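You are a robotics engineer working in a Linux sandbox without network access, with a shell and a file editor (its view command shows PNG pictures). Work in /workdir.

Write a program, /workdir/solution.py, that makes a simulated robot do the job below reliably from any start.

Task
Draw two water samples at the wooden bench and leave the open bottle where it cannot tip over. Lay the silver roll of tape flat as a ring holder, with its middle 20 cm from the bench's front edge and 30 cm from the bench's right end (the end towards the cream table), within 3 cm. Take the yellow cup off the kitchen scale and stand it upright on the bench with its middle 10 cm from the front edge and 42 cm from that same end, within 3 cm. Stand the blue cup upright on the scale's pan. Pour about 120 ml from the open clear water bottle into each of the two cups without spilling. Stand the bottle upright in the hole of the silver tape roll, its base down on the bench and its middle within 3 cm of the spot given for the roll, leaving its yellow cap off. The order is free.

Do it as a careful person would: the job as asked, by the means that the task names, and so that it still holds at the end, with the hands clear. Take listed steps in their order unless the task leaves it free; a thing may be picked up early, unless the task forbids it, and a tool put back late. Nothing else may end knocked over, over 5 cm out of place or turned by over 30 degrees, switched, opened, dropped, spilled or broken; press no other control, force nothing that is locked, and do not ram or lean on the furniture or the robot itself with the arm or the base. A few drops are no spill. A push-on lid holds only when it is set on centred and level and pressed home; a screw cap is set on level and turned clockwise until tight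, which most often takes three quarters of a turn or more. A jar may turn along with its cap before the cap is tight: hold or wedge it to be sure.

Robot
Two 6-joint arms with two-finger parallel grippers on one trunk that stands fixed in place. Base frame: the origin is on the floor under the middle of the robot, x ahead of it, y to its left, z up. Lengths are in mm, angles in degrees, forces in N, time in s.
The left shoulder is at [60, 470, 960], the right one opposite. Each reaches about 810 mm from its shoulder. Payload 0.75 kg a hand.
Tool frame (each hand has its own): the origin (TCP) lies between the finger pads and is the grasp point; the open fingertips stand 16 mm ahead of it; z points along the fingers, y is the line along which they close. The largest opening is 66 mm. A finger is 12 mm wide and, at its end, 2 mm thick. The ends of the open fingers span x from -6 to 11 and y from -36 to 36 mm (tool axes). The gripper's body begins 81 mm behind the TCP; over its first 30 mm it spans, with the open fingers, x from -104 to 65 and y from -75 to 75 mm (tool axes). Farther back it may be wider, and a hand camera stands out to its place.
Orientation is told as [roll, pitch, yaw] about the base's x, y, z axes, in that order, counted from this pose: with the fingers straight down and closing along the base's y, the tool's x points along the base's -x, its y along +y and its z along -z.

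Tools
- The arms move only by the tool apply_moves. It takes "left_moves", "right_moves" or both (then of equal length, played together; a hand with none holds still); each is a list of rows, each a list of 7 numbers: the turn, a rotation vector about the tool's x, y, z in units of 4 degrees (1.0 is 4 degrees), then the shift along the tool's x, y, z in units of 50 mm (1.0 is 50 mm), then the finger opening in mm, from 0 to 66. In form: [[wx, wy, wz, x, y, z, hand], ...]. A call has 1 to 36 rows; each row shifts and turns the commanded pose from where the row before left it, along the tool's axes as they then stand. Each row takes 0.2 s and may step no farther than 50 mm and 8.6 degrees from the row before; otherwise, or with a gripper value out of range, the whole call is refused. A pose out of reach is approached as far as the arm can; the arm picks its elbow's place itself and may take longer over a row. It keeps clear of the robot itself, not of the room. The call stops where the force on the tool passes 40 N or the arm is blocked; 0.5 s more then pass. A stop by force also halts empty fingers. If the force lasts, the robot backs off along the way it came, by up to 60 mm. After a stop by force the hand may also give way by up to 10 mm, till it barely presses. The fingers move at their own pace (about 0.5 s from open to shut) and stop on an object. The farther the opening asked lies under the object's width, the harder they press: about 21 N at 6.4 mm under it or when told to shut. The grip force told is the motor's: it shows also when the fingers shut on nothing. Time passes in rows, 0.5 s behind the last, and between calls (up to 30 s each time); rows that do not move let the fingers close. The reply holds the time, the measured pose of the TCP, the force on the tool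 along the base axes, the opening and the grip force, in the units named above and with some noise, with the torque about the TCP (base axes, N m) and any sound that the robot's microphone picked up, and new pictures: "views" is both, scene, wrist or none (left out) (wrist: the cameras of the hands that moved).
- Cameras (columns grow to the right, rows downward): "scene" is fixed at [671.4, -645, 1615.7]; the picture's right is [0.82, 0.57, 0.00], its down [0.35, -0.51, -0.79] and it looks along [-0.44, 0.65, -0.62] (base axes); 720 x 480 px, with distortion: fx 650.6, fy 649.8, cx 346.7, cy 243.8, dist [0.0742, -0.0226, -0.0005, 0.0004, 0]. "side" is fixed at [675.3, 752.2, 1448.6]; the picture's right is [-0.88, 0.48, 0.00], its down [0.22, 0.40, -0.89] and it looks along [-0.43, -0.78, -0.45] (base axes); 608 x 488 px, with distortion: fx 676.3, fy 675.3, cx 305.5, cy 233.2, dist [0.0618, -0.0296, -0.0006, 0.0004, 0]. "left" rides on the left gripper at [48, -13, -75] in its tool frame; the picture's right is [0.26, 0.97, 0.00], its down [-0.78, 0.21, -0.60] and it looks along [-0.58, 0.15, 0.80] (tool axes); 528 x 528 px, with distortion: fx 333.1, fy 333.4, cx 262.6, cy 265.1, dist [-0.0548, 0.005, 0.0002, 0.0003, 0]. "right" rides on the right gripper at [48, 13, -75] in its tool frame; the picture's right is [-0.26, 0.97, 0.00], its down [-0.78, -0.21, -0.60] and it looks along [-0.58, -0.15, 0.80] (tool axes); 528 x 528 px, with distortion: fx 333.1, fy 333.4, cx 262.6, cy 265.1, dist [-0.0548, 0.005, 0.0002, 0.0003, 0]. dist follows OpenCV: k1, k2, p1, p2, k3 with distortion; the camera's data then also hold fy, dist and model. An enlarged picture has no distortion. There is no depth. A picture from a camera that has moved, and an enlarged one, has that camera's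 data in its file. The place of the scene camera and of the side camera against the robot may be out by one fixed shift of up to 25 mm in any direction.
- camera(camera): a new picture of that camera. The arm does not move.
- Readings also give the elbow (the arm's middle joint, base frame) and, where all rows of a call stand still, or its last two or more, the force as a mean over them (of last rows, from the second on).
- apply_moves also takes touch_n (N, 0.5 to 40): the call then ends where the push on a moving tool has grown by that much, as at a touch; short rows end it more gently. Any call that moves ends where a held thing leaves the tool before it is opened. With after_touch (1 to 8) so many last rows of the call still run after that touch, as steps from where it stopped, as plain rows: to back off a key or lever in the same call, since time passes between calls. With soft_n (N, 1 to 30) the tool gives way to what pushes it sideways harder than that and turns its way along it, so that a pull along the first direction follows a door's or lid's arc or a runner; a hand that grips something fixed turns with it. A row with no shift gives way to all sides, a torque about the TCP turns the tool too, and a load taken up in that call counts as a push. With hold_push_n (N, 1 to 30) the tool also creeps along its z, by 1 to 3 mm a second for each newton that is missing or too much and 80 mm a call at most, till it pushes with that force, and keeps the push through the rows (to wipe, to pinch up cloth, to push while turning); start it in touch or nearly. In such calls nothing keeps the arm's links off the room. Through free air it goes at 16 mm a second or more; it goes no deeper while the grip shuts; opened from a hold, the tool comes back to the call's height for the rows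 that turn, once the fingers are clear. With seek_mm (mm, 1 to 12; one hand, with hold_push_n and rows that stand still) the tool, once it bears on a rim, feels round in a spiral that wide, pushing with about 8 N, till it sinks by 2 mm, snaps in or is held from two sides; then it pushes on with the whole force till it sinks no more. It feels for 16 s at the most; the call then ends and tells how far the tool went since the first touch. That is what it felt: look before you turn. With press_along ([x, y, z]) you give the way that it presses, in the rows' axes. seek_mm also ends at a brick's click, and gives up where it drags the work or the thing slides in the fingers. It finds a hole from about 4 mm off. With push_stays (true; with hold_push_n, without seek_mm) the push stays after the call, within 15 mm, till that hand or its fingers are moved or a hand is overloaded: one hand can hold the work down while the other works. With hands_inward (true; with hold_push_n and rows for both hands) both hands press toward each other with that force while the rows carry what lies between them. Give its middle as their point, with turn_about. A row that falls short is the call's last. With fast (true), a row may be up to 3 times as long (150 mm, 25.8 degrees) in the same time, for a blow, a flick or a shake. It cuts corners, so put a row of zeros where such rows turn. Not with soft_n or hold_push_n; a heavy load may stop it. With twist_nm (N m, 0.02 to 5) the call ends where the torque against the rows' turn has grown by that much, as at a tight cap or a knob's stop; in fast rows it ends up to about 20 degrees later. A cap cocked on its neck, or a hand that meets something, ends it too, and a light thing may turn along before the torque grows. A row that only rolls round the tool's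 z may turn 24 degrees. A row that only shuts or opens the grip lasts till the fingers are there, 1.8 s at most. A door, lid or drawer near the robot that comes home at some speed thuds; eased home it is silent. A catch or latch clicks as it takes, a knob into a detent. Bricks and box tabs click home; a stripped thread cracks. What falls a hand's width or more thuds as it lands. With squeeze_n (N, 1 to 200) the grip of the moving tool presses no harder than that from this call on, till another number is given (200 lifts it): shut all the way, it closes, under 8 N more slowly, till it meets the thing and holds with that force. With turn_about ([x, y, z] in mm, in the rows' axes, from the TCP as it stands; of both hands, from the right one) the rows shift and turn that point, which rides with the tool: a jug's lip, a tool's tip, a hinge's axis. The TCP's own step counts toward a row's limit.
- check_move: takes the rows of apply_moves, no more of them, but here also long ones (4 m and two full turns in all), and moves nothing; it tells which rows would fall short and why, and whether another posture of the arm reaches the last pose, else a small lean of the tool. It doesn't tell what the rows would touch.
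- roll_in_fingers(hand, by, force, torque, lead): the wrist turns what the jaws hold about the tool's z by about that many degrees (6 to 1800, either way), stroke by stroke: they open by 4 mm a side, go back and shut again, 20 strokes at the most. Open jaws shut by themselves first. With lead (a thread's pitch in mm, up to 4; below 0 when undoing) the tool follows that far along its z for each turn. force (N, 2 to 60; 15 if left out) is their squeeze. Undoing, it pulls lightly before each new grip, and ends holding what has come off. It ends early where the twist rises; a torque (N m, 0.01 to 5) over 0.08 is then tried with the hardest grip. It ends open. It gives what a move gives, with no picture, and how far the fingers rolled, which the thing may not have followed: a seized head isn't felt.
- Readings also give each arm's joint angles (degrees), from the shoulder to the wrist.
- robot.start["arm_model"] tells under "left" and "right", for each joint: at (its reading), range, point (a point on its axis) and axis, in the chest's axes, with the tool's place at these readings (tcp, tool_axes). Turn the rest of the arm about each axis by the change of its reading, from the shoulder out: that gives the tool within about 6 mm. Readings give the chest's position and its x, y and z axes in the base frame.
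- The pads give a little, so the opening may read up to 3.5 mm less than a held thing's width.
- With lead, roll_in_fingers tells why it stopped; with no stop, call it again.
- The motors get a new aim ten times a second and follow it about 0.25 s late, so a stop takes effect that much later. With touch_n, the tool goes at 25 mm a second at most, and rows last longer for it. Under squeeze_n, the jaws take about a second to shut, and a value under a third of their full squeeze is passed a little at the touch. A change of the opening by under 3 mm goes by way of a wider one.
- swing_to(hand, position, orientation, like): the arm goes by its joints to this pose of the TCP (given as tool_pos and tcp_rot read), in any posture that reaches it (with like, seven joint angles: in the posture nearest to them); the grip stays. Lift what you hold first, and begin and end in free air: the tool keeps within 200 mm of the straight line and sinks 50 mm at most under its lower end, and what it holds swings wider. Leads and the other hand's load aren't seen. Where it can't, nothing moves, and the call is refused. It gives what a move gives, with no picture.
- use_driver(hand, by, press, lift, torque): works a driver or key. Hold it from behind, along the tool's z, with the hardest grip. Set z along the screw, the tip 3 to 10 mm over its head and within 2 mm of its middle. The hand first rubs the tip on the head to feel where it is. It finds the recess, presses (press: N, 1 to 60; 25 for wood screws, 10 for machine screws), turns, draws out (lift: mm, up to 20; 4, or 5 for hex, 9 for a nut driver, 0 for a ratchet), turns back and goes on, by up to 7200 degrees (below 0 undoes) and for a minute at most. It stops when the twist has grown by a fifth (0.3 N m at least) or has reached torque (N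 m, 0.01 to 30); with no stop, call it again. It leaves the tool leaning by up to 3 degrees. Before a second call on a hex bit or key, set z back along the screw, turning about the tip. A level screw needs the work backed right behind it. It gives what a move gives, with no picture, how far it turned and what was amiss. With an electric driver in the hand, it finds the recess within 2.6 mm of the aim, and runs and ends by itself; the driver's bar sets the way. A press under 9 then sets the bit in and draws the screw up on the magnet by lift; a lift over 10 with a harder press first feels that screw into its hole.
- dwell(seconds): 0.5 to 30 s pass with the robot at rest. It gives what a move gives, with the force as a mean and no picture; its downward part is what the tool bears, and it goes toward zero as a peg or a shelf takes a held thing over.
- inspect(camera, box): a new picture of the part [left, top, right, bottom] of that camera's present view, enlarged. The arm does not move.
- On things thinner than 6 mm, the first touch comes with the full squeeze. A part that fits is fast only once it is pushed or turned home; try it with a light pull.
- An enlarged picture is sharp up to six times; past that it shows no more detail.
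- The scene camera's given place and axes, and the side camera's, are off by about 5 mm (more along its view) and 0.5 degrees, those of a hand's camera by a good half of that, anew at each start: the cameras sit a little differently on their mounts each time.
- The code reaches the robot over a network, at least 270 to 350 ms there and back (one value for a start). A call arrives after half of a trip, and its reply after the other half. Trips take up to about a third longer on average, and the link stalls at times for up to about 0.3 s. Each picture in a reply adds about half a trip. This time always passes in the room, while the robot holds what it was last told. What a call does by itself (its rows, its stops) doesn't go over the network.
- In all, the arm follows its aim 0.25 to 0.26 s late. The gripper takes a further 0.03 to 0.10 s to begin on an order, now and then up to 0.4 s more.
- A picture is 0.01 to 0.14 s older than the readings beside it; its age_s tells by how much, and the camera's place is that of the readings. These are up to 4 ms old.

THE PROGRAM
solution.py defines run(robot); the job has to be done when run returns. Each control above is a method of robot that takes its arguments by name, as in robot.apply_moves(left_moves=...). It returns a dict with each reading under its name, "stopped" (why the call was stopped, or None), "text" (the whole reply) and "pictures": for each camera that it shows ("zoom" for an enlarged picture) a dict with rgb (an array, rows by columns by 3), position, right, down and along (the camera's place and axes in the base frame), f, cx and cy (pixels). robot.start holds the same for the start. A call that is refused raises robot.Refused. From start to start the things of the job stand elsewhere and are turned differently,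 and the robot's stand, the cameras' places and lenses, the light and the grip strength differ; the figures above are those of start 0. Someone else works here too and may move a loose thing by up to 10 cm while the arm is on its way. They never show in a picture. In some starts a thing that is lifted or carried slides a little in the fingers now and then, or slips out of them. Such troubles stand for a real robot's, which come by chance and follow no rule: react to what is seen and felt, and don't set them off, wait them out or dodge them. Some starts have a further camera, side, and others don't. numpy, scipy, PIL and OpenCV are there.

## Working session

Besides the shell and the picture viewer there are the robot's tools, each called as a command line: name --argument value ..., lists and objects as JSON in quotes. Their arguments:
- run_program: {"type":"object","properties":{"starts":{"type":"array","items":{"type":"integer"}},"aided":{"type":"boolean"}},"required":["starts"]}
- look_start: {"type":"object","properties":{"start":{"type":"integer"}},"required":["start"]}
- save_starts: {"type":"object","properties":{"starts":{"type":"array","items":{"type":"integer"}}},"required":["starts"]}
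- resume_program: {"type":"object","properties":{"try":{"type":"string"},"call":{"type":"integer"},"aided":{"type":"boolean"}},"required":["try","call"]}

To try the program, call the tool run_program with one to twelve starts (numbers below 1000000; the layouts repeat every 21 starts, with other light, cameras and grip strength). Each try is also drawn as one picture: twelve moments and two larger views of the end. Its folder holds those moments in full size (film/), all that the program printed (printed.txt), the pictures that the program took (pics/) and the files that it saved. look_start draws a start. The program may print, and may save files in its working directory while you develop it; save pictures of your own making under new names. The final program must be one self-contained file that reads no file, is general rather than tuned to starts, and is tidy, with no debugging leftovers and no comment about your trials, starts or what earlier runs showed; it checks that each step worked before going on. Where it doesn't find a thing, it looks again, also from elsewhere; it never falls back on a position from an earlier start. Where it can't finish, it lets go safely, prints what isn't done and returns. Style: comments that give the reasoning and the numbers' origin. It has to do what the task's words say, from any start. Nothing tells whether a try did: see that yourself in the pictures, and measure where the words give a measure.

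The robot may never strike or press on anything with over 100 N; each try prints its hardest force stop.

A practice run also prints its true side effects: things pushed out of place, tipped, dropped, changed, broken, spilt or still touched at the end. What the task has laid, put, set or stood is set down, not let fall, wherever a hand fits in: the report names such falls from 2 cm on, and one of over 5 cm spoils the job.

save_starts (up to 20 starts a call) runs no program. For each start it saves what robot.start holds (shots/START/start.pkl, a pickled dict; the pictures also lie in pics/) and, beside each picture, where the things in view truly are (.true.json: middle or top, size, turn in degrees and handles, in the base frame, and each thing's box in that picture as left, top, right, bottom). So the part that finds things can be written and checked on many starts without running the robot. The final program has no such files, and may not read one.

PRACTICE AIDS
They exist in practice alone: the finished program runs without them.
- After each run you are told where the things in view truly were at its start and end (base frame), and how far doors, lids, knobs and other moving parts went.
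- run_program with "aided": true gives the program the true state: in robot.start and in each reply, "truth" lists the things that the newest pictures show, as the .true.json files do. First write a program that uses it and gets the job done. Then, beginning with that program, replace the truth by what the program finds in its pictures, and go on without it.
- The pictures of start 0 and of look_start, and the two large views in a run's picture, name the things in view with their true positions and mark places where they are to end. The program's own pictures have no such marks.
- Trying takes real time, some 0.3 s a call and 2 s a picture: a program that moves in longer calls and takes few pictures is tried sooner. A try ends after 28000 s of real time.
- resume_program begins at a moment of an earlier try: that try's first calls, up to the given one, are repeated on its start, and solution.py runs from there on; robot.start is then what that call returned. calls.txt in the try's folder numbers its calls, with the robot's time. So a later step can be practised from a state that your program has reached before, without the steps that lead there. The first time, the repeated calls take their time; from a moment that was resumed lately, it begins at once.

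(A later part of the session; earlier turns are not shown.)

```bash
cd /workdir/dev; cat lreplay.py snap.py t_seat.py grab_b.py t3.py t_hold.py grab.py stat.py mk.sh ed.py; ls gb grab | head -80; ls ../runs
```

```text
#!/usr/bin/env python3
"""lreplay.py RUN [UPTO]: lenient replay of the present code (moves need not match) -> dev/rp/RUN/ ; env PATCH"""
import sys,os,build,shutil
def replay(name,upto=10**6,draw=True):
    s=build.dev(f"DEV.update(replay='/workdir/runs/{name}/calls.pkl',upto={upto},draw={draw})")
    if os.environ.get('SUB'): s=s.replace(*os.environ['SUB'].split('=>'))
    out=f'/workdir/dev/rp/{name}'; shutil.rmtree(out,True); os.makedirs(out); open(out+'/src.py','w').write(s)
    g={}; exec(compile(s,out+'/src.py','exec'),g); g['ASTRAY']=1e9,1e9
    R=g['Rec']; ga=R.__getattr__; M=('apply_moves','swing_to')
    hand=lambda kw:kw.get('hand') or list(kw)[0][:-6]
    def lenient(self,name):
        def c(**kw):
            while self.n+1<len(self.old):
                o=self.old[self.n+1]
                if name in M:
                    if o[0] in M and hand(o[1])==hand(kw): self.last=ga(self,o[0])(**kw)
                    return self.last
                if o[0] not in M: break
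                self.n+=1; self.last=o[2]; g['JOB'].world.note(o[2])
            return ga(self,name)(**kw)
        return c
    R.__getattr__=lenient
    g['run'](None,out); return g
if __name__=='__main__': replay(sys.argv[1],int(sys.argv[2]) if len(sys.argv)>2 else 10**6)
"""snap(run, n): lenient replay of the present code up to the first study/fit at or after call n; returns (g, job, pictures)"""
import sys,os,build,shutil
class Got(BaseException): pass
def snap(name,n,method='study',src=None):
    s=src or build.dev(f"DEV.update(replay='/workdir/runs/{name}/calls.pkl',upto={n+8},draw=False)")
    out=f'/tmp/snap_{name}'; os.makedirs(out,exist_ok=True)
    g={}; exec(compile(s,'src','exec'),g); g['ASTRAY']=1e9,1e9
    R=g['Rec']; ga=R.__getattr__; M=('apply_moves','swing_to')
    hand=lambda kw:kw.get('hand') or list(kw)[0][:-6]
    def lenient(self,name):
        def c(**kw):
            while self.n+1<len(self.old):
                o=self.old[self.n+1]
                if name in M:
                    if o[0] in M and hand(o[1])==hand(kw): self.last=ga(self,o[0])(**kw)
                    return self.last
                if o[0] not in M: break
                self.n+=1; self.last=o[2]; g['JOB'].world.note(o[2])
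            return ga(self,name)(**kw)
        return c
    R.__getattr__=lenient
    E=g['Eyes']; f=E.take
    def take(self,*a,**k):
        p=f(self,*a,**k)
        if g['REC'].n>=n: g['PICS']=p; raise Got
        return p
    E.take=take
    try: g['run'](None,out)
    except Got: pass
    E.take=f
    return g,g['JOB'],g['PICS']
import sys,glob,pickle,build,os,time
from multiprocessing import Pool
exec(build.source()); np.set_printoptions(precision=1,suppress=True,linewidth=200)
if os.environ.get('PATCH'): exec(open(os.environ['PATCH']).read())
exec(open('dbg.py').read())
st=pickle.load(open('/workdir/shots/0/start.pkl','rb'))
def desc(w):
    f,A=w.local('bottle'); a=A[:,2]; h=-f@a; p=f+a*h
    return np.array([h,p[1],p[2],np.degrees(np.arctan2(-a[2],-a[0])),np.degrees(np.arcsin(a[1]))])
def one(f):
    w=World(st); w.state,w.cov,w.anchor,w.balance,o=pickle.load(open(f,'rb')); rows=[]; t0=time.process_time()
    keep=copy.deepcopy((w.state,w.cov,w.slot,w.anchor))
    for i,d,j,op in o[::int(os.environ.get('EVERY',3))]:
        w.state,w.cov,w.slot,w.anchor=copy.deepcopy(keep); w.joints['right']=j
        pic=w.picture('right',dict(d,rgb=cv2.imdecode(np.frombuffer(d['rgb'],np.uint8),1)))
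        seat=compose(invert((np.array([0,0,102.]),aim(0,4))),ORIGIN)
        w.put('bottle',seat,SLIDING*[1.5,3,1.5,1,1.5,2]); w.holder['bottle']='right'
        res=[]; s0=w.state
        for dx,dz,pv in ((0,0,0),(7,0,0),(-7,0,0),(0,6,0),(0,-6,0),(0,0,6),(0,0,-6),(14,0,0)):
            w.anchor['bottle']=compose((np.array([dx,0,dz]),about_y(pv)),seat)
            s,c,t=w.solve([pic],['bottle'],(12,8,5,3,3)); w.state=s; res.append((t['bottle'],desc(w),s,w.anchor['bottle'])); w.state=s0
        b=max(res,key=lambda r:r[0][0]); w.state=b[2]; w.anchor['bottle']=b[3]
        rows.append(f'   {i:3d} q6 {j[5]:4.0f} {b[1]} {b[0]} '+' '.join(('=' if abs(r[1]-b[1]).max()<1.5 else f'{r[0][0]:.0f}') for r in res))
        cv2.imwrite(f'/tmp/s_{f[3:-4]}_{i:03d}.jpg',overlay(w,pic,['bottle']))
    return f+f' {(time.process_time()-t0)/len(rows):.1f}s\n'+'\n'.join(rows)
if __name__=='__main__':
    with Pool(2) as p:
        for l in p.imap(one,[f for a in sys.argv[1:] for f in sorted(glob.glob('gb/'+a+'.pkl'))]): print(l,flush=True)
"""own-camera pictures with the bottle in hand -> dev/gb/RUN.pkl"""
import sys,glob,pickle,os,build
from multiprocessing import Pool
exec(build.source())
def unpack(r):
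    r=dict(r); r['pictures']={c:dict(d,rgb=cv2.imdecode(np.frombuffer(d['rgb'],np.uint8),1)) for c,d in r['pictures'].items()}; return r
def one(d):
    f=open(d+'/calls.pkl','rb'); st=unpack(pickle.load(f)[2]); w=World(st); out=[]; i=0
    w.fit([w.picture('right',st['pictures']['right'])],['fingers'])
    while True:
        try: n,kw,r=pickle.load(f)
        except EOFError: break
        i+=1
        if isinstance(r,str): continue
        if 'left_joint angles' in r: w.note(r)
        if n=='camera' and kw['camera']=='right':
            if 'right' not in w.balance: w.picture('right',unpack(r)['pictures']['right'])
            if 52<w.opening['right']<62.5: out.append((i,r['pictures']['right'],w.joints['right'].copy(),w.opening['right']))
    if out: pickle.dump((w.state,w.cov,w.anchor,w.balance,out),open('gb/'+d.split('/')[-1]+'.pkl','wb'))
    return d,len(out)
if __name__=='__main__':
    os.makedirs('gb',exist_ok=True)
    with Pool(2) as p:
        print([ (d[-11:],n) for d,n in p.imap(one,[d for a in sys.argv[1:] for d in sorted(glob.glob('/workdir/runs/'+a))])])
import re,numpy as np
np.set_printoptions(precision=1,suppress=True,linewidth=200)
runs={};cur=None
for l in open('/workdir/dev/a.txt'):
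    if l.startswith('gb'): cur=runs.setdefault(l.split()[0][3:-4],[]); continue
    a=re.findall(r'\[([^\]]*)\]',l); v=np.array(a[0].split(),float); t=np.array(a[1].split(),float); rest=l.split(']')[-1].split()
    cur.append((int(l.split()[0]),v,t,rest))
for r,o in runs.items():
    V=np.array([x[1] for x in o]); m=np.median(V,0); print(r.ljust(12),m,'sd',V.std(0),'share min %.2f'%min(x[2][0]/x[2][1] for x in o),'first-start differs',sum(x[3][0]!='=' for x in o), [(x[0],x[1]) for x in o if abs(x[1]-m).max()>2.5][:2])
import sys,glob,pickle,build,os
exec(build.source()); np.set_printoptions(precision=1,suppress=True,linewidth=200)
if os.environ.get('PATCH'): exec(open(os.environ['PATCH']).read())
exec(open('dbg.py').read())
st=pickle.load(open('/workdir/shots/0/start.pkl','rb'))
for f in sorted(glob.glob('grab/*.pkl')):
    n,wv,ps=pickle.load(open(f,'rb')); w=World(st); vars(w).update(wv); pics=[]
    for v in ps: p=Picture.__new__(Picture); vars(p).update(v,rgb=v['rgb'].astype('float32')); pics.append(p)
    pics=pics[:1]; a00=wv['anchor'][n]; base=w.local(n); out=[f[9:-4],n[:2]]; keep=copy.deepcopy((w.state,w.cov)); ref=None
    for dz in (0,-5,-11,-17):
        w.state,w.cov=copy.deepcopy(keep); a0=a00
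        w.anchor=dict(w.anchor); w.anchor[n]=shifted(a0,-dz*w.tool('left')[1][2]); how='n'   # believe it higher than it is
        w.let_slide(n,pics)
        if n not in w.fit(pics,[n])[0]:
            w.loosen(n,3*IN_FINGERS); how='w'
            if n not in w.fit(pics,[n],(30,20,12,8,5,3,3))[0]: how='FAIL'
        t=w.solve(pics,[n],(3,))[2].get(n,(0,0)); z=w.pose(n)[0]; ref=z if ref is None else ref
        out+=[f'| {how} {t[0]:.0f}/{t[1]:.0f} l{lean(w.pose(n)[1]):.0f}', f'{z[2]:.0f}' if dz==0 else f'{z[2]-ref[2]:+.0f}']
        if dz==0: cv2.imwrite('/tmp/h_'+f[9:-4]+'.jpg',overlay(w,pics[0],[n]))
    print(*out)
"""grab.py SOURCE RUN...: replay with the run's own source and save (world, pictures) at each check_hold of a cup -> dev/grab/"""
import sys,os,pickle,re,shutil
from multiprocessing import Pool
def one(name):
    s=open(sys.argv[1]).read().replace("def _pack(r):",f"DEV.update(replay='/workdir/runs/{name}/calls.pkl',upto=10**6,draw=False)\ndef _pack(r):")
    out=f'/workdir/dev/rp/{name}'; shutil.rmtree(out,True); os.makedirs(out); g={}; exec(compile(s,'src','exec'),g)
    R=g['Rec']; ga=R.__getattr__
    def lenient(self,name):
        call=ga(self,name)
        def c(**kw):
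            while self.n+1<len(self.old):
                o=self.old[self.n+1]
                if name=='apply_moves':
                    if o[0]=='apply_moves' and set(o[1])==set(kw): self.last=call(**kw)
                    return self.last
                if o[0]!='apply_moves': break
                self.n+=1; self.last=o[2]; g['JOB'].world.note(o[2])
            return call(**kw)
        return c
    R.__getattr__=lenient
    H=g['Handler']; f=H.check_hold
    def check_hold(self,n,hands=None):
        take=self.eyes.take
        def t(*a,**k):
            p=take(*a,**k); self.eyes.take=take
            if n in('yellow','blue'):
                w={k:v for k,v in vars(self.world).items() if k!='linkage'}
                pickle.dump((n,w,[dict(vars(x),rgb=x.rgb.astype('float16'),maps={}) for x in p]),open(f'/workdir/dev/grab/{name}_{g["REC"].n:03d}.pkl','wb'))
            return p
        self.eyes.take=t
        return f(self,n,hands)
    H.check_hold=check_hold; g['run'](None,out)
if __name__=='__main__':
    os.makedirs('/workdir/dev/grab',exist_ok=True)
    with Pool(2) as p: p.map(one,sys.argv[2:],1)
import sys,re,glob,numpy as np
for d in sorted(glob.glob(f'/workdir/runs/{sys.argv[1]}_start*')):
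    t=open(d+'/log.txt').read(); out=[d.split('/')[-1],'side' if 'side' in t else 'NOSIDE']
    for n in('tape','bottle','yellow','blue'):
        v=np.array([[float(x) for x in m.split()] for m in re.findall(n+r'@\[([^\]]*)\]',t)])
        if len(v): r=np.linalg.norm(v,axis=1); out.append(f'{n[0:2]}{r.min():.0f}-{r.max():.0f}')
    F=[int(x) for x in re.findall(r' F(\d+)',t)]; out.append(f'Fmax{max(F)}')
    out.append('missed:'+','.join(f'{k}{t.count(chr(39)+k+chr(39))}' for k in('tape','bottle','yellow','blue','scale','bench') if chr(39)+k+chr(39) in t))
    out.append('swings%d'%t.count(' swing '))
    g=t.split('>> reach_round_bottle')[1].split('grip right 0')[0] if '>> reach_round_bottle' in t else ''
    out.append('lat '+' '.join(m.split()[1] for m in re.findall(r'err\[([^\]]*)\]',g)[4:]))
    print(*out)
#!/bin/bash
# mk.sh A B SEED : mock on two cores, short output
m=$(( ($1+$2)/2 )); python3 mock.py $1 $m $3 > /tmp/m0.txt & python3 mock.py $m $2 $3 > /tmp/m1.txt; wait
cat /tmp/m0.txt /tmp/m1.txt | sed -E 's/ y-?[0-9]+e[0-9]+w-?[0-9]+//g; s/ W[1-9][0-9]*//g; s/ cpu[0-9]+//' | cut -c1-300
def sub(f,a,b):
    s=open('/workdir/dev/'+f).read(); assert s.count(a)==1,(f,a,s.count(a)); open('/workdir/dev/'+f,'w').write(s.replace(a,b))
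def cut(f,a,b,new):
    f='/workdir/dev/'+f; s=open(f).read(); assert s.count(a)==1,(f,a,s.count(a)); i=s.index(a); j=s.index(b,i) if b else len(s)
    open(f,'w').write(s[:i]+new+s[j:])
gb:
012_start23.pkl
012_start3.pkl
012_start7.pkl
012_start8.pkl
012_start9.pkl
016_start11.pkl
016_start12.pkl
016_start13.pkl
016_start14.pkl
016_start15.pkl
016_start16.pkl
016_start17.pkl
016_start18.pkl
016_start31.pkl
018_start40.pkl
018_start41.pkl
018_start42.pkl
018_start43.pkl
018_start44.pkl
018_start45.pkl
018_start46.pkl
018_start47.pkl
018_start48.pkl
018_start49.pkl
018_start50.pkl
018_start52.pkl
020_start53.pkl
020_start55.pkl
020_start56.pkl
020_start57.pkl
020_start58.pkl
020_start59.pkl
020_start60.pkl
020_start61.pkl
020_start62.pkl
020_start66.pkl
020_start73.pkl

grab:
018_start41_121.pkl
018_start41_124.pkl
018_start41_150.pkl
018_start41_153.pkl
018_start42_128.pkl
018_start42_131.pkl
018_start42_154.pkl
018_start42_157.pkl
018_start43_123.pkl
018_start43_126.pkl
018_start43_150.pkl
018_start43_153.pkl
018_start44_129.pkl
018_start44_132.pkl
018_start44_152.pkl
018_start44_155.pkl
018_start45_120.pkl
018_start45_123.pkl
018_start45_144.pkl
018_start45_147.pkl
018_start46_120.pkl
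018_start46_123.pkl
018_start46_147.pkl
018_start46_150.pkl
018_start47_118.pkl
018_start47_121.pkl
018_start47_150.pkl
018_start47_153.pkl
018_start49_119.pkl
018_start49_122.pkl
018_start49_144.pkl
018_start49_147.pkl
018_start50_122.pkl
018_start50_125.pkl
018_start50_148.pkl
018_start50_151.pkl
018_start52_144.pkl
018_start52_147.pkl
018_start52_171.pkl
018_start52_174.pkl
003_start0
004_start2
004_start4
004_start5
005_start2
005_start4
005_start5
006_start2
007_start0
008_start0
009_start0
010_start1
011_start0
011_start2
011_start6
012_start10
012_start23
012_start3
012_start7
012_start8
012_start9
013_start10
014_start10
015_start10
016_start11
016_start12
016_start13
016_start14
016_start15
016_start16
016_start17
016_start18
016_start31
018_start40
018_start41
018_start42
018_start43
018_start44
018_start45
018_start46
018_start47
018_start48
018_start49
018_start50
018_start52
019_start45
019_start52
020_start53
020_start54
020_start55
020_start56
020_start57
020_start58
020_start59
020_start60
020_start61
020_start62
020_start66
020_start73
```

```bash
cd /workdir/dev; cat bench_survey.py; ls ../runs/020_start55 ../shots | head -60
```

```text
#!/usr/bin/env python3
"""bench_survey.py [side] PATTERN...: replay the survey of recorded runs, then test the left and right calibration on later pictures"""
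import sys,glob,pickle,json,os,time,build
from multiprocessing import Pool
exec(build.source()); exec('def truth'+open('t_init.py').read().split('def truth')[1].split("if __name__")[0])
if os.environ.get('PATCH'): exec(open(os.environ['PATCH']).read())
np.set_printoptions(precision=1,suppress=True,linewidth=200)
def unpack(r):
    r=dict(r); r['pictures']={c:dict(d,rgb=cv2.imdecode(np.frombuffer(d['rgb'],np.uint8),1)) for c,d in r['pictures'].items()}; return r
def load(p,n=75):
    o=[];f=open(p,'rb')
    while len(o)<n:
        try:o.append(pickle.load(f))
        except EOFError:break
    return o
SIDE='side' in sys.argv
def one(d):
    L=load(d+'/calls.pkl'); s=int(d.split('start')[1]); T=truth(s); st=unpack(L[0][2]); t0=time.process_time()
    if not SIDE: st['pictures'].pop('side',None)
    class Bot:
        start=st; i=0
        def camera(b,camera):
            while True:
                b.i+=1; n,kw,r=L[b.i]
                if 'left_joint angles' in r: J.world.note(r)
                if n=='camera':
                    if kw['camera']!=camera: raise Trouble('diverged')
                    return unpack(r)
    bot=Bot(); J=Job(bot); Arm.swing=lambda *a:None; w=J.world; log=[]
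    _solve=w.solve
    try: J.survey()
    except Trouble as e: return f'{d[-11:]} TROUBLE {e}'
    cpu=time.process_time()-t0
    out=[d.split('/')[-1].ljust(11),'err',*(f'{n[:2]}{norm((w.pose(n)[0]-T[n])[:2]):2.0f}' for n in WANTED)]
    # how far the left camera is off the things at its next look, with the things held at the truth's relative places
    for n,kw,r in L[bot.i+1:]:
        if 'left_joint angles' in r: w.note(r)
        if n=='camera' and kw['camera']=='left':
            pic=w.picture('left',unpack(r)['pictures']['left']); names=['yellow','blue','scale']
            state,cov,tally=w.solve([pic],names,(12,8,5,3,3)); before=w.pose('left'); dx=state-w.state
            ok=np.diag(w.cov)>0; chi=dx[ok]@np.linalg.solve(w.cov[ok][:,ok],dx[ok]); w.state=state
            out+=['| next',*(f'{n[:2]}{a/max(b,1):.2f}' for n,(a,b) in tally.items()),f'chi{chi:.0f}']; break
    out+=[f'cpu{cpu:.0f}',*map(str,getattr(w,'dbg',[]))]
    return ' '.join(out)
if __name__=='__main__':
    ds=[d for p in sys.argv[1:] if p!='side' for d in sorted(glob.glob('/workdir/runs/'+p))]
    with Pool(2) as p:
        for l in p.imap(one,ds): print(l,flush=True)
../runs/020_start55:
calls.pkl
calls.txt
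film
film.png
log.txt
ov
pics
printed.txt
solution.py

../shots:
0
1
10
100
1005
1006
1007
101
102
103
104
11
12
13
14
15
16
17
18
19
2
20
20008
20009
21
22
23
24
25
26
27
28
29
3
30
300010
300011
31
32
33
34
35
36
37
38
39
4
5
```

```bash
cd /workdir/dev; cat ../runs/020_start53/log.txt | cut -c1-210 | sed -n 1,175p
```

```text
  0     0s >> survey
  0     0s   fit [left] seen fingers  
  0     0s   fit [right] seen fingers  
  0     0s   search yellow 0.62 [496.  63. 918.]
  0     0s   fit [scene] seen yellow yellow=[496.9  65.  918. ] 
  0     0s   search scale 0.56 [497.9  66.  900. ]
  0     0s   fit [scene] seen scale scale=[497.   66.7 900. ] 
  0     0s   search blue 0.59 [325.  42. 900.]
  0     0s   fit [scene] seen blue blue=[323.6  42.3 900. ] 
  0     0s   search tape 0.82 [ 397. -204.  900.]
  0     0s   fit [scene] seen tape tape=[ 396.3 -203.2  900. ] 
  1    10s   swing right [ 330. -330. 1190.]y45d88 err[-0.2  1.8 -3.6] 0.5deg q[ 28  -7  71   0 113 -18] F18
  2    10s   fit [right] seen tape,yellow  
  2    10s   search bottle 0.40 [541. -66. 900.]
  2    10s   fit [right] seen bottle bottle=[544.3 -65.6 900. ] 
  3    18s   swing left [ 340.  270. 1190.]y-45d88 err[ 1.  -1.2 -4.1] 0.7deg q[ 36   1  62   0 114  -9] F19
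  4    18s   fit [left] seen yellow,bottle,scale  
  6    30s   swing right [ 360. -380. 1190.]y-120d88 err[-1.4  0.3 -0.9] 0.5deg q[ 18  -1  67  -4 117 139] F9
  7    30s   fit [right] seen   
  7    30s   search bench 0.42 [ 290. -496.  900.]
  7    30s   fit [right] seen bench bench=[ 291.7 -494.8  900. ] 
  7    30s >> put tape [bench,[200.00,300.00]]
  7    30s >> release right
  7    30s >> straddle tape [ 490.4 -193.9  900. ]
  7    30s   plan_pinch -> [-1,88,39.77]
  9    44s   move right [ 422. -231. 1026.]y40d88 err[-1.  -0.6 -2.3] 0.5deg q[33 14 78 -2 86 -4] F7
 11    44s   fit [right,scene] seen bottle  
 11    44s   search tape 0.67 [ 394.8 -189.8  900. ]
 11    44s   fit [right,scene] seen tape tape=[ 398.9 -184.8  900. ] 
 12    50s   move right [ 430. -221.  976.]y40d88 err[-0.8 -0.1 -2.5] 0.2deg q[33 16 84 -2 79 -5] F6
 14    50s   fit [right,scene] seen bottle,bench  
 14    50s   search tape 0.67 [ 398.5 -184.6  900. ]
 14    50s   fit [right,scene] seen tape tape=[ 398.  -184.9  900. ] 
 15    55s   grip right 48.0 -> 47.9
 16    58s   move right [ 429. -221.  934.]y40d88 err[-0.8 -0.9 -0.7] 0.2deg q[33 19 89 -2 71 -5] F8
 17    60s   grip right 0 -> 17.1
 17    60s   best_yaw -> 32.76
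 18    62s   move right [ 430. -221.  950.]y38d88 err[-0.7  0.  -2.4] 0.4deg q[33 17 88 -2 74 -5] F11
 20    62s   fit [right,scene] seen tape,bench  tape@[ 5.5 46.1 35.6] foot[ 397.7 -187.1  919.2] lean0.6
 20    62s   route -> [[ 430. -220.  955.]y39d87,[ 479. -222.  955.]y39d87,[ 529. -223.  955.]y39d88,[ 529. -223.  952.]y39d88]
 21    70s   move right [ 529. -223.  952.]y39d88 err[-0.6 -0.2 -3.2] 0.5deg q[27 35 58 -1 85 -4] F6
 23    70s   fit [right,scene] seen tape,bench  tape@[ 5.2 45.3 38.6] foot[ 504.  -188.8  918.4] lean0.4
 24    76s   move right [ 528. -224.  954.]y46d87 err[-0.9  0.  -1.1] 0.4deg q[27 35 59 -1 84 -4] F22
 24    76s >> lower tape [ 500.9 -187.6  900. ]
 25    78s   move right [ 528. -224.  941.]y46d87 err[-0.7 -1.  -1.1] 0.4deg q[27 36 61 -1 82 -4] F6
 26    80s   move right [ 528. -224.  936.]y46d87 err[-0.3 -1.4 -2.2] 0.6deg q[27 35 62 -2 81 -4] F22
 27    82s   move right [ 529. -226.  936.]y36d87 err[-0.1 -0.  -2.3] 0.0deg q[27 35 62 -2 81 -4] F8
 27    82s >> release right
 28    85s   grip right 48.0 -> 48.4
 29    88s   move right [ 527. -227. 1027.]y36d87 err[-1.4 -1.2 -6. ] 0.7deg q[ 27  35  43  -2 100  -4] F29
 30    91s   grip right 66.0 -> 66.0
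 32    91s   fit [right,scene] seen bench  
 32    91s   search tape 0.67 [ 502.1 -186.4  900. ]
 32    91s   fit [right,scene] seen tape tape=[ 501.3 -187.6  900. ] 
 32    91s >> pour yellow
 32    91s >> release right
 32    91s >> reach_round_bottle
 33    99s   move right [ 374. -308. 1161.]y31d86 err[-1.3  1.2 -4.2] 1.0deg q[ 27  -1  71  -2 106  -3] F18
 36   110s   swing right [ 452. -118. 1206.]y32d4 err[0.5 1.2 0.1] 0.1deg q[ 47  -5 104  73 -15 -72] F12
 37   114s   move right [ 452. -118. 1027.]y32d4 err[0.1 0.9 0.5] 0.4deg q[ 47  10 123  21 -40 -15] F7
 39   114s   fit [right,scene] seen tape,yellow,blue,bench  
 39   114s   search bottle 0.23 [557.3 -51.4 900. ]
 39   114s   fit [right,scene] seen  MISSED ['bottle'] bottle=[557.3 -51.4 900. ] 
 40   121s   move right [ 451. -119. 1205.]y32d5 err[-0.2  0.8 -0.3] 0.4deg q[ 47  -5 104  74 -15 -72] F7
 43   129s   swing right [ 480. -131. 1190.]y40d40 err[-0.2  0.3 -0.3] 0.2deg q[38  7 70  0 54 -1] F20
 45   129s   fit [right,scene] seen tape,yellow,blue,bench  
 45   129s   search bottle 0.25 [539.8 -64.9 900. ]
 45   129s   fit [right,scene] seen bottle bottle=[541.5 -63.9 900. ] 
 48   141s   swing right [ 481. -102. 1206.]y32d4 err[-0.4  1.9 -0.9] 0.5deg q[ 46   1  96  76 -14 -75] F16
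 49   145s   move right [ 481. -102. 1014.]y32d4 err[-1.2  0.3  0. ] 0.3deg q[ 46  16 116  20 -40 -14] F8
 51   145s   fit [right,scene] seen tape,yellow,blue,bench  
 51   145s   search bottle 0.21 [544.1 -61.4 900. ]
 51   145s   fit [right,scene] seen bottle bottle=[541.4 -64.6 900. ] 
 52   151s   move right [ 509.  -85. 1002.]y32d4 err[ 0.6  0.8 -0.9] 0.4deg q[ 45  23 109  18 -38 -13] F15
 54   151s   fit [right,scene] seen blue,bench  
 54   151s   search bottle 0.32 [544.1 -64.5 900. ]
 54   151s   fit [right,scene] seen bottle bottle=[542.1 -64.5 900. ] 
 55   156s   move right [ 510.  -85. 1002.]y32d4 err[ 0.1 -1.1  0.6] 0.7deg q[ 45  23 108  19 -38 -13] F16
 56   158s   move right [ 510.  -85. 1002.]y32d4 err[ 0.6 -1.7  0.1] 0.3deg q[ 45  23 108  19 -39 -13] F7
 57   160s   move right [ 510.  -85. 1002.]y32d4 err[2.5 0.1 0.1] 0.4deg q[ 45  23 109  18 -38 -13] F4
 58   162s   move right [ 521.  -78. 1002.]y32d4 err[ 1.  -0.4 -0. ] 0.2deg q[ 44  25 105  19 -37 -14] F14
 59   164s   move right [ 542.  -64. 1002.]y32d4 err[-0.8  0.2 -0.1] 0.5deg q[ 44  28  99  19 -34 -14] F15
 60   166s   grip right 0 -> 57.7
 60   166s   plan_pour -> 35.48
 61   171s   move left [ 394.  139. 1086.]y-46d70 err[-1.3  1.9  0. ] 0.9deg q[47  9 78 -4 72 -2] F8
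 63   171s   fit [left,scene] seen blue,bottle,scale  bottle@[101.7  -2.5   5.2] foot[543.4 -67.3 901.3] lean0.9
 63   171s   search yellow 0.47 [497.4  76.6 918. ]
 63   171s   fit [left,scene] seen yellow yellow=[496.8  76.6 918. ] 
 64   171s   fit [left] seen scale scale=[498.9  77.2 900. ] 
 64   171s   weigh -> 45
 65   178s   move right [ 543.  -66. 1026.]y32d3 err[0.2 0.6 0.4] 0.4deg q[ 44  27  98  19 -32 -15] F15
 67   178s   fit [right,scene] seen bottle,bench  bottle@[101.8  -1.8   7.9] foot[541.6 -66.1 915.4] lean0.7
 67   178s   route -> [[ 542.  -65. 1036.]y33d5,[ 557.  -42. 1036.]y34d4,[ 572.  -19. 1036.]y35d4,[ 572.  -19. 1036.]y35d4]
 68   185s   move right [ 572.  -19. 1036.]y35d4 err[-0.6 -0.3 -0.3] 0.6deg q[ 44  34  82  20 -24 -17] F20
 71   185s   fit [left,right,scene] seen yellow,blue,bottle,scale,bench  bottle@[102.6  -2.7   9. ] foot[575.4 -19.3 933.9] lean2.3
 72   192s   move right [ 575.  -16. 1035.]y35d4 err[-0.4  0.9 -0.2] 0.4deg q[ 44  35  80  20 -22 -17] F21
 73   196s   move right [ 575.  -16. 1035.]y35d4 err[-0.6 -0.3  0.6] 1.2deg q[ 44  35  80  21 -23 -79] F16
 76   196s   fit [left,right,scene] seen yellow,bottle,scale,bench  bottle@[103.1  -0.6   8.2] foot[631.1 -86.2 981.4] lean59.7
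 77   204s   move right [ 575.  -16. 1036.]y35d4 err[-1.  -1.8  0.1] 0.4deg q[ 44  34  81  20 -23 -80] F24
 78   207s   roll -13.46 q [ 43.9  34.1  80.8  20.5 -22.8 -93.8] [ 574.9  -17.8 1038.2]
 80   207s   fit [left,right] seen bottle,yellow  bottle@[103.3  -0.6   8. ] foot[ 638.5  -96.8 1011.8] lean75.4
 81   207s   fit [left] seen scale scale=[498.8  75.1 900. ] 
 81   207s   weigh -> 45
 82   213s   roll -3.0 q [ 43.8  34.   80.9  20.  -22.8 -96.1] [ 575.7  -18.8 1039.5]
 84   213s   fit [left,right] seen bottle,yellow  bottle@[103.3  -0.8   8.1] foot[ 639.5  -97.6 1019.4] lean78.4
 85   213s   fit [left] seen scale scale=[498.9  74.8 900. ] 
 85   213s   weigh -> 60
 86   218s   roll -3.0 q [ 43.8  33.8  80.9  20.3 -22.8 -99.6] [ 576.   -19.6 1041.5]
 88   218s   fit [left,right] seen bottle,yellow  bottle@[103.3  -0.9   8.2] foot[ 640.4  -98.5 1026.7] lean81.6
 89   218s   fit [left] seen scale scale=[499.1  74.7 900. ] 
 89   218s   weigh -> 104
 90   224s   roll -1.47 q [  43.8   33.6   80.9   20.1  -22.9 -100.8] [ 575.6  -19.3 1043.4]
 92   224s   fit [left,right] seen bottle,yellow  bottle@[103.3  -0.9   8.2] foot[ 640.5  -98.5 1031. ] lean83.0
 93   224s   fit [left] seen scale scale=[499.2  74.7 900. ] 
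 93   224s   weigh -> 135
 94   228s   roll -0.52 q [  43.8   33.5   81.    20.   -22.9 -101.3] [ 575.5  -19.3 1044.7]
 96   228s   fit [left,right] seen bottle,yellow  bottle@[103.3  -1.    8.2] foot[ 640.4  -98.6 1033.8] lean83.6
 97   228s   fit [left] seen scale scale=[499.3  74.7 900. ] 
 97   228s   weigh -> 156
 98   233s   roll -0.0 q [  43.8   33.4   81.    20.   -22.9 -101.3] [ 575.4  -19.4 1045.8]
100   233s   fit [left,right] seen bottle,yellow  bottle@[103.3  -1.    8.1] foot[ 640.3  -98.6 1035.2] lean83.7
101   233s   fit [left] seen scale scale=[499.5  74.7 900. ] 
101   233s   weigh -> 165
102   242s   roll 83.7 q [ 43.8  33.2  81.   19.8 -22.9 -18.1] [ 574.5  -19.4 1049.7]
103   242s   fit [left] seen scale scale=[499.5  74.6 900. ] 
103   242s   weigh -> 165
103   242s >> holster
103   242s   best_yaw -> 32.05
104   248s   move left [ 329.  -54. 1064.]y-36d40 err[-6.   0.4 -2.7] 0.6deg q[ 73  21  74 -41  46  51] F9
104   248s   route -> [[ 575.  -20. 1064.]y35d2,[ 539. -106. 1064.]y34d4,[ 503. -192. 1064.]y32d6,[ 503. -192. 1064.]y32d6]
105   254s   move right [ 503. -192. 1064.]y32d6 err[-2.6 -0.2 -1. ] 0.7deg q[ 32   4 121  -2 -30   3] F17
108   254s   fit [left,right,scene] seen tape,bottle,bench  bottle@[102.7  -2.5   8.6] foot[ 503.9 -193.2  964.9] lean0.9
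109   261s   move right [ 503. -192. 1063.]y32d6 err[-1.7  0.5  0.2] 0.5deg q[ 32   4 121  -1 -30   2] F3
110   262s   move right [ 503. -192. 1063.]y32d6 err[ 0.2  0.3 -0.1] 0.2deg q[ 32   4 121  -2 -30   3] F2
111   265s   move right [ 503. -192. 1033.]y32d6 err[-0.8  0.2 -0. ] 0.2deg q[ 32   8 124  -2 -36   2] F5
114   265s   fit [left,right,scene] seen tape,bottle,bench  bottle@[102.8  -2.5   8.4] foot[ 501.5 -193.7  930.7] lean0.3
114   265s >> lower bottle [ 502.  -193.4  900. ]
115   273s   move right [ 503. -191. 1006.]y32d6 err[ 0.2 -0.8 -0.2] 0.1deg q[ 32  12 125  -2 -41   3] F6
116   275s   move right [ 503. -191. 1001.]y32d6 err[-3.5 -0.7 -0.2] 0.7deg q[ 32  12 125  -1 -42   2] F7
117   277s   move right [ 503. -192. 1001.]y32d5 err[-3.3  0.1 -0.1] 0.4deg q[ 32  12 125  -1 -43   2] F8
117   277s >> put yellow [bench,[100.00,420.00]]
117   277s >> release left
117   277s >> straddle yellow [398.9 -73.3 900. ]
117   277s   plan_pinch -> [1,50,-42.14]
118   282s   move left [ 502.  120. 1091.]y-47d50 err[-1.5 -1.3 -2.8] 0.5deg q[38 16 72  5 52 -8] F20
120   282s   fit [left,scene] seen tape,blue,bottle,scale  
120   282s   search yellow 0.23 [496.2  73.5 918. ]
120   282s   fit [left,scene] seen yellow yellow=[495.6  74.8 918. ] 
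121   288s   move left [ 523.   97. 1052.]y-47d50 err[-0.1 -3.4 -0.8] 0.3deg q[39 23 69  5 48 -8] F18
123   288s   fit [left,scene] seen tape,blue,bottle,scale  
123   288s   search yellow 0.21 [498.2  72.3 918. ]
123   288s   fit [left,scene] seen yellow yellow=[496.1  74.3 918. ] 
124   292s   grip left 36.0 -> 36.0
125   294s   move left [ 524.   96. 1052.]y-47d50 err[-1.1  2.6  0.2] 0.6deg q[38 24 68  4 48 -8] F14
126   295s   move left [ 524.   96. 1052.]y-47d50 err[-1.1 -0.2 -1.3] 0.3deg q[38 23 68  5 47 -8] F24
127   298s   move left [ 524.   96. 1010.]y-47d50 err[-2.6  0.4 -2.5] 0.4deg q[ 38  24  75   7  40 -10] F7
128   300s   move left [ 524.   96. 1010.]y-47d50 err[0.1 1.6 0.3] 0.5deg q[38 24 75  6 40 -9] F4
129   302s   move left [ 524.   96. 1010.]y-47d50 err[ 2.  -0.5  1.4] 0.5deg q[ 39  24  75   6  40 -10] F9
130   304s   grip left 0 -> 7.6
130   304s   best_yaw -> -57.95
131   306s   move left [ 523.   97. 1024.]y-47d50 err[-2.3 -0.5  0. ] 0.8deg q[ 39  24  72   6  43 -10] F10
133   306s   fit [left,scene] seen tape,yellow,blue,scale  yellow@[ 58.  -26.5  71.1] foot[502.4  70.3 937.7] lean2.4
133   306s   route -> [[ 524.   95. 1027.]y-47d50,[ 475.   18. 1027.]y-54d51,[ 426.  -58. 1027.]y-61d52,[ 426.  -58. 1007.]y-61d52]
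134   315s   move left [ 426.  -58. 1007.]y-61d52 err[-1.5 -0.1 -1.1] 0.5deg q[56 36 55  2 50 -6] F6
136   315s   fit [left,scene] seen tape,yellow,bottle,scale  yellow@[ 60.3 -27.7  67.3] foot[396.7 -70.2 916.7] lean0.2
137   320s   move left [ 429.  -61. 1005.]y-61d52 err[-2.1  0.  -1.8] 0.3deg q[56 37 53  1 50 -6] F27
137   320s >> lower yellow [399.7 -72.8 900. ]
138   322s   move left [429. -61. 992.]y-60d52 err[-1.1  1.6 -0.7] 0.4deg q[56 37 56  1 47 -6] F5
139   324s   move left [429. -61. 987.]y-60d52 err[-2.4  1.4 -2.4] 0.5deg q[56 37 57  1 46 -6] F12
140   326s   move left [430. -61. 987.]y-60d51 err[-2.6  0.2 -2. ] 0.4deg q[56 37 57  1 46 -5] F21
140   326s >> release left
141   328s   grip left 36.0 -> 36.2
142   331s   move left [ 414.  -34. 1068.]y-60d51 err[-1.3  0.1 -2.4] 0.9deg q[56 29 55  0 56 -5] F12
143   334s   grip left 66.0 -> 66.1
145   334s   fit [left,scene] seen tape,bottle,scale  
```

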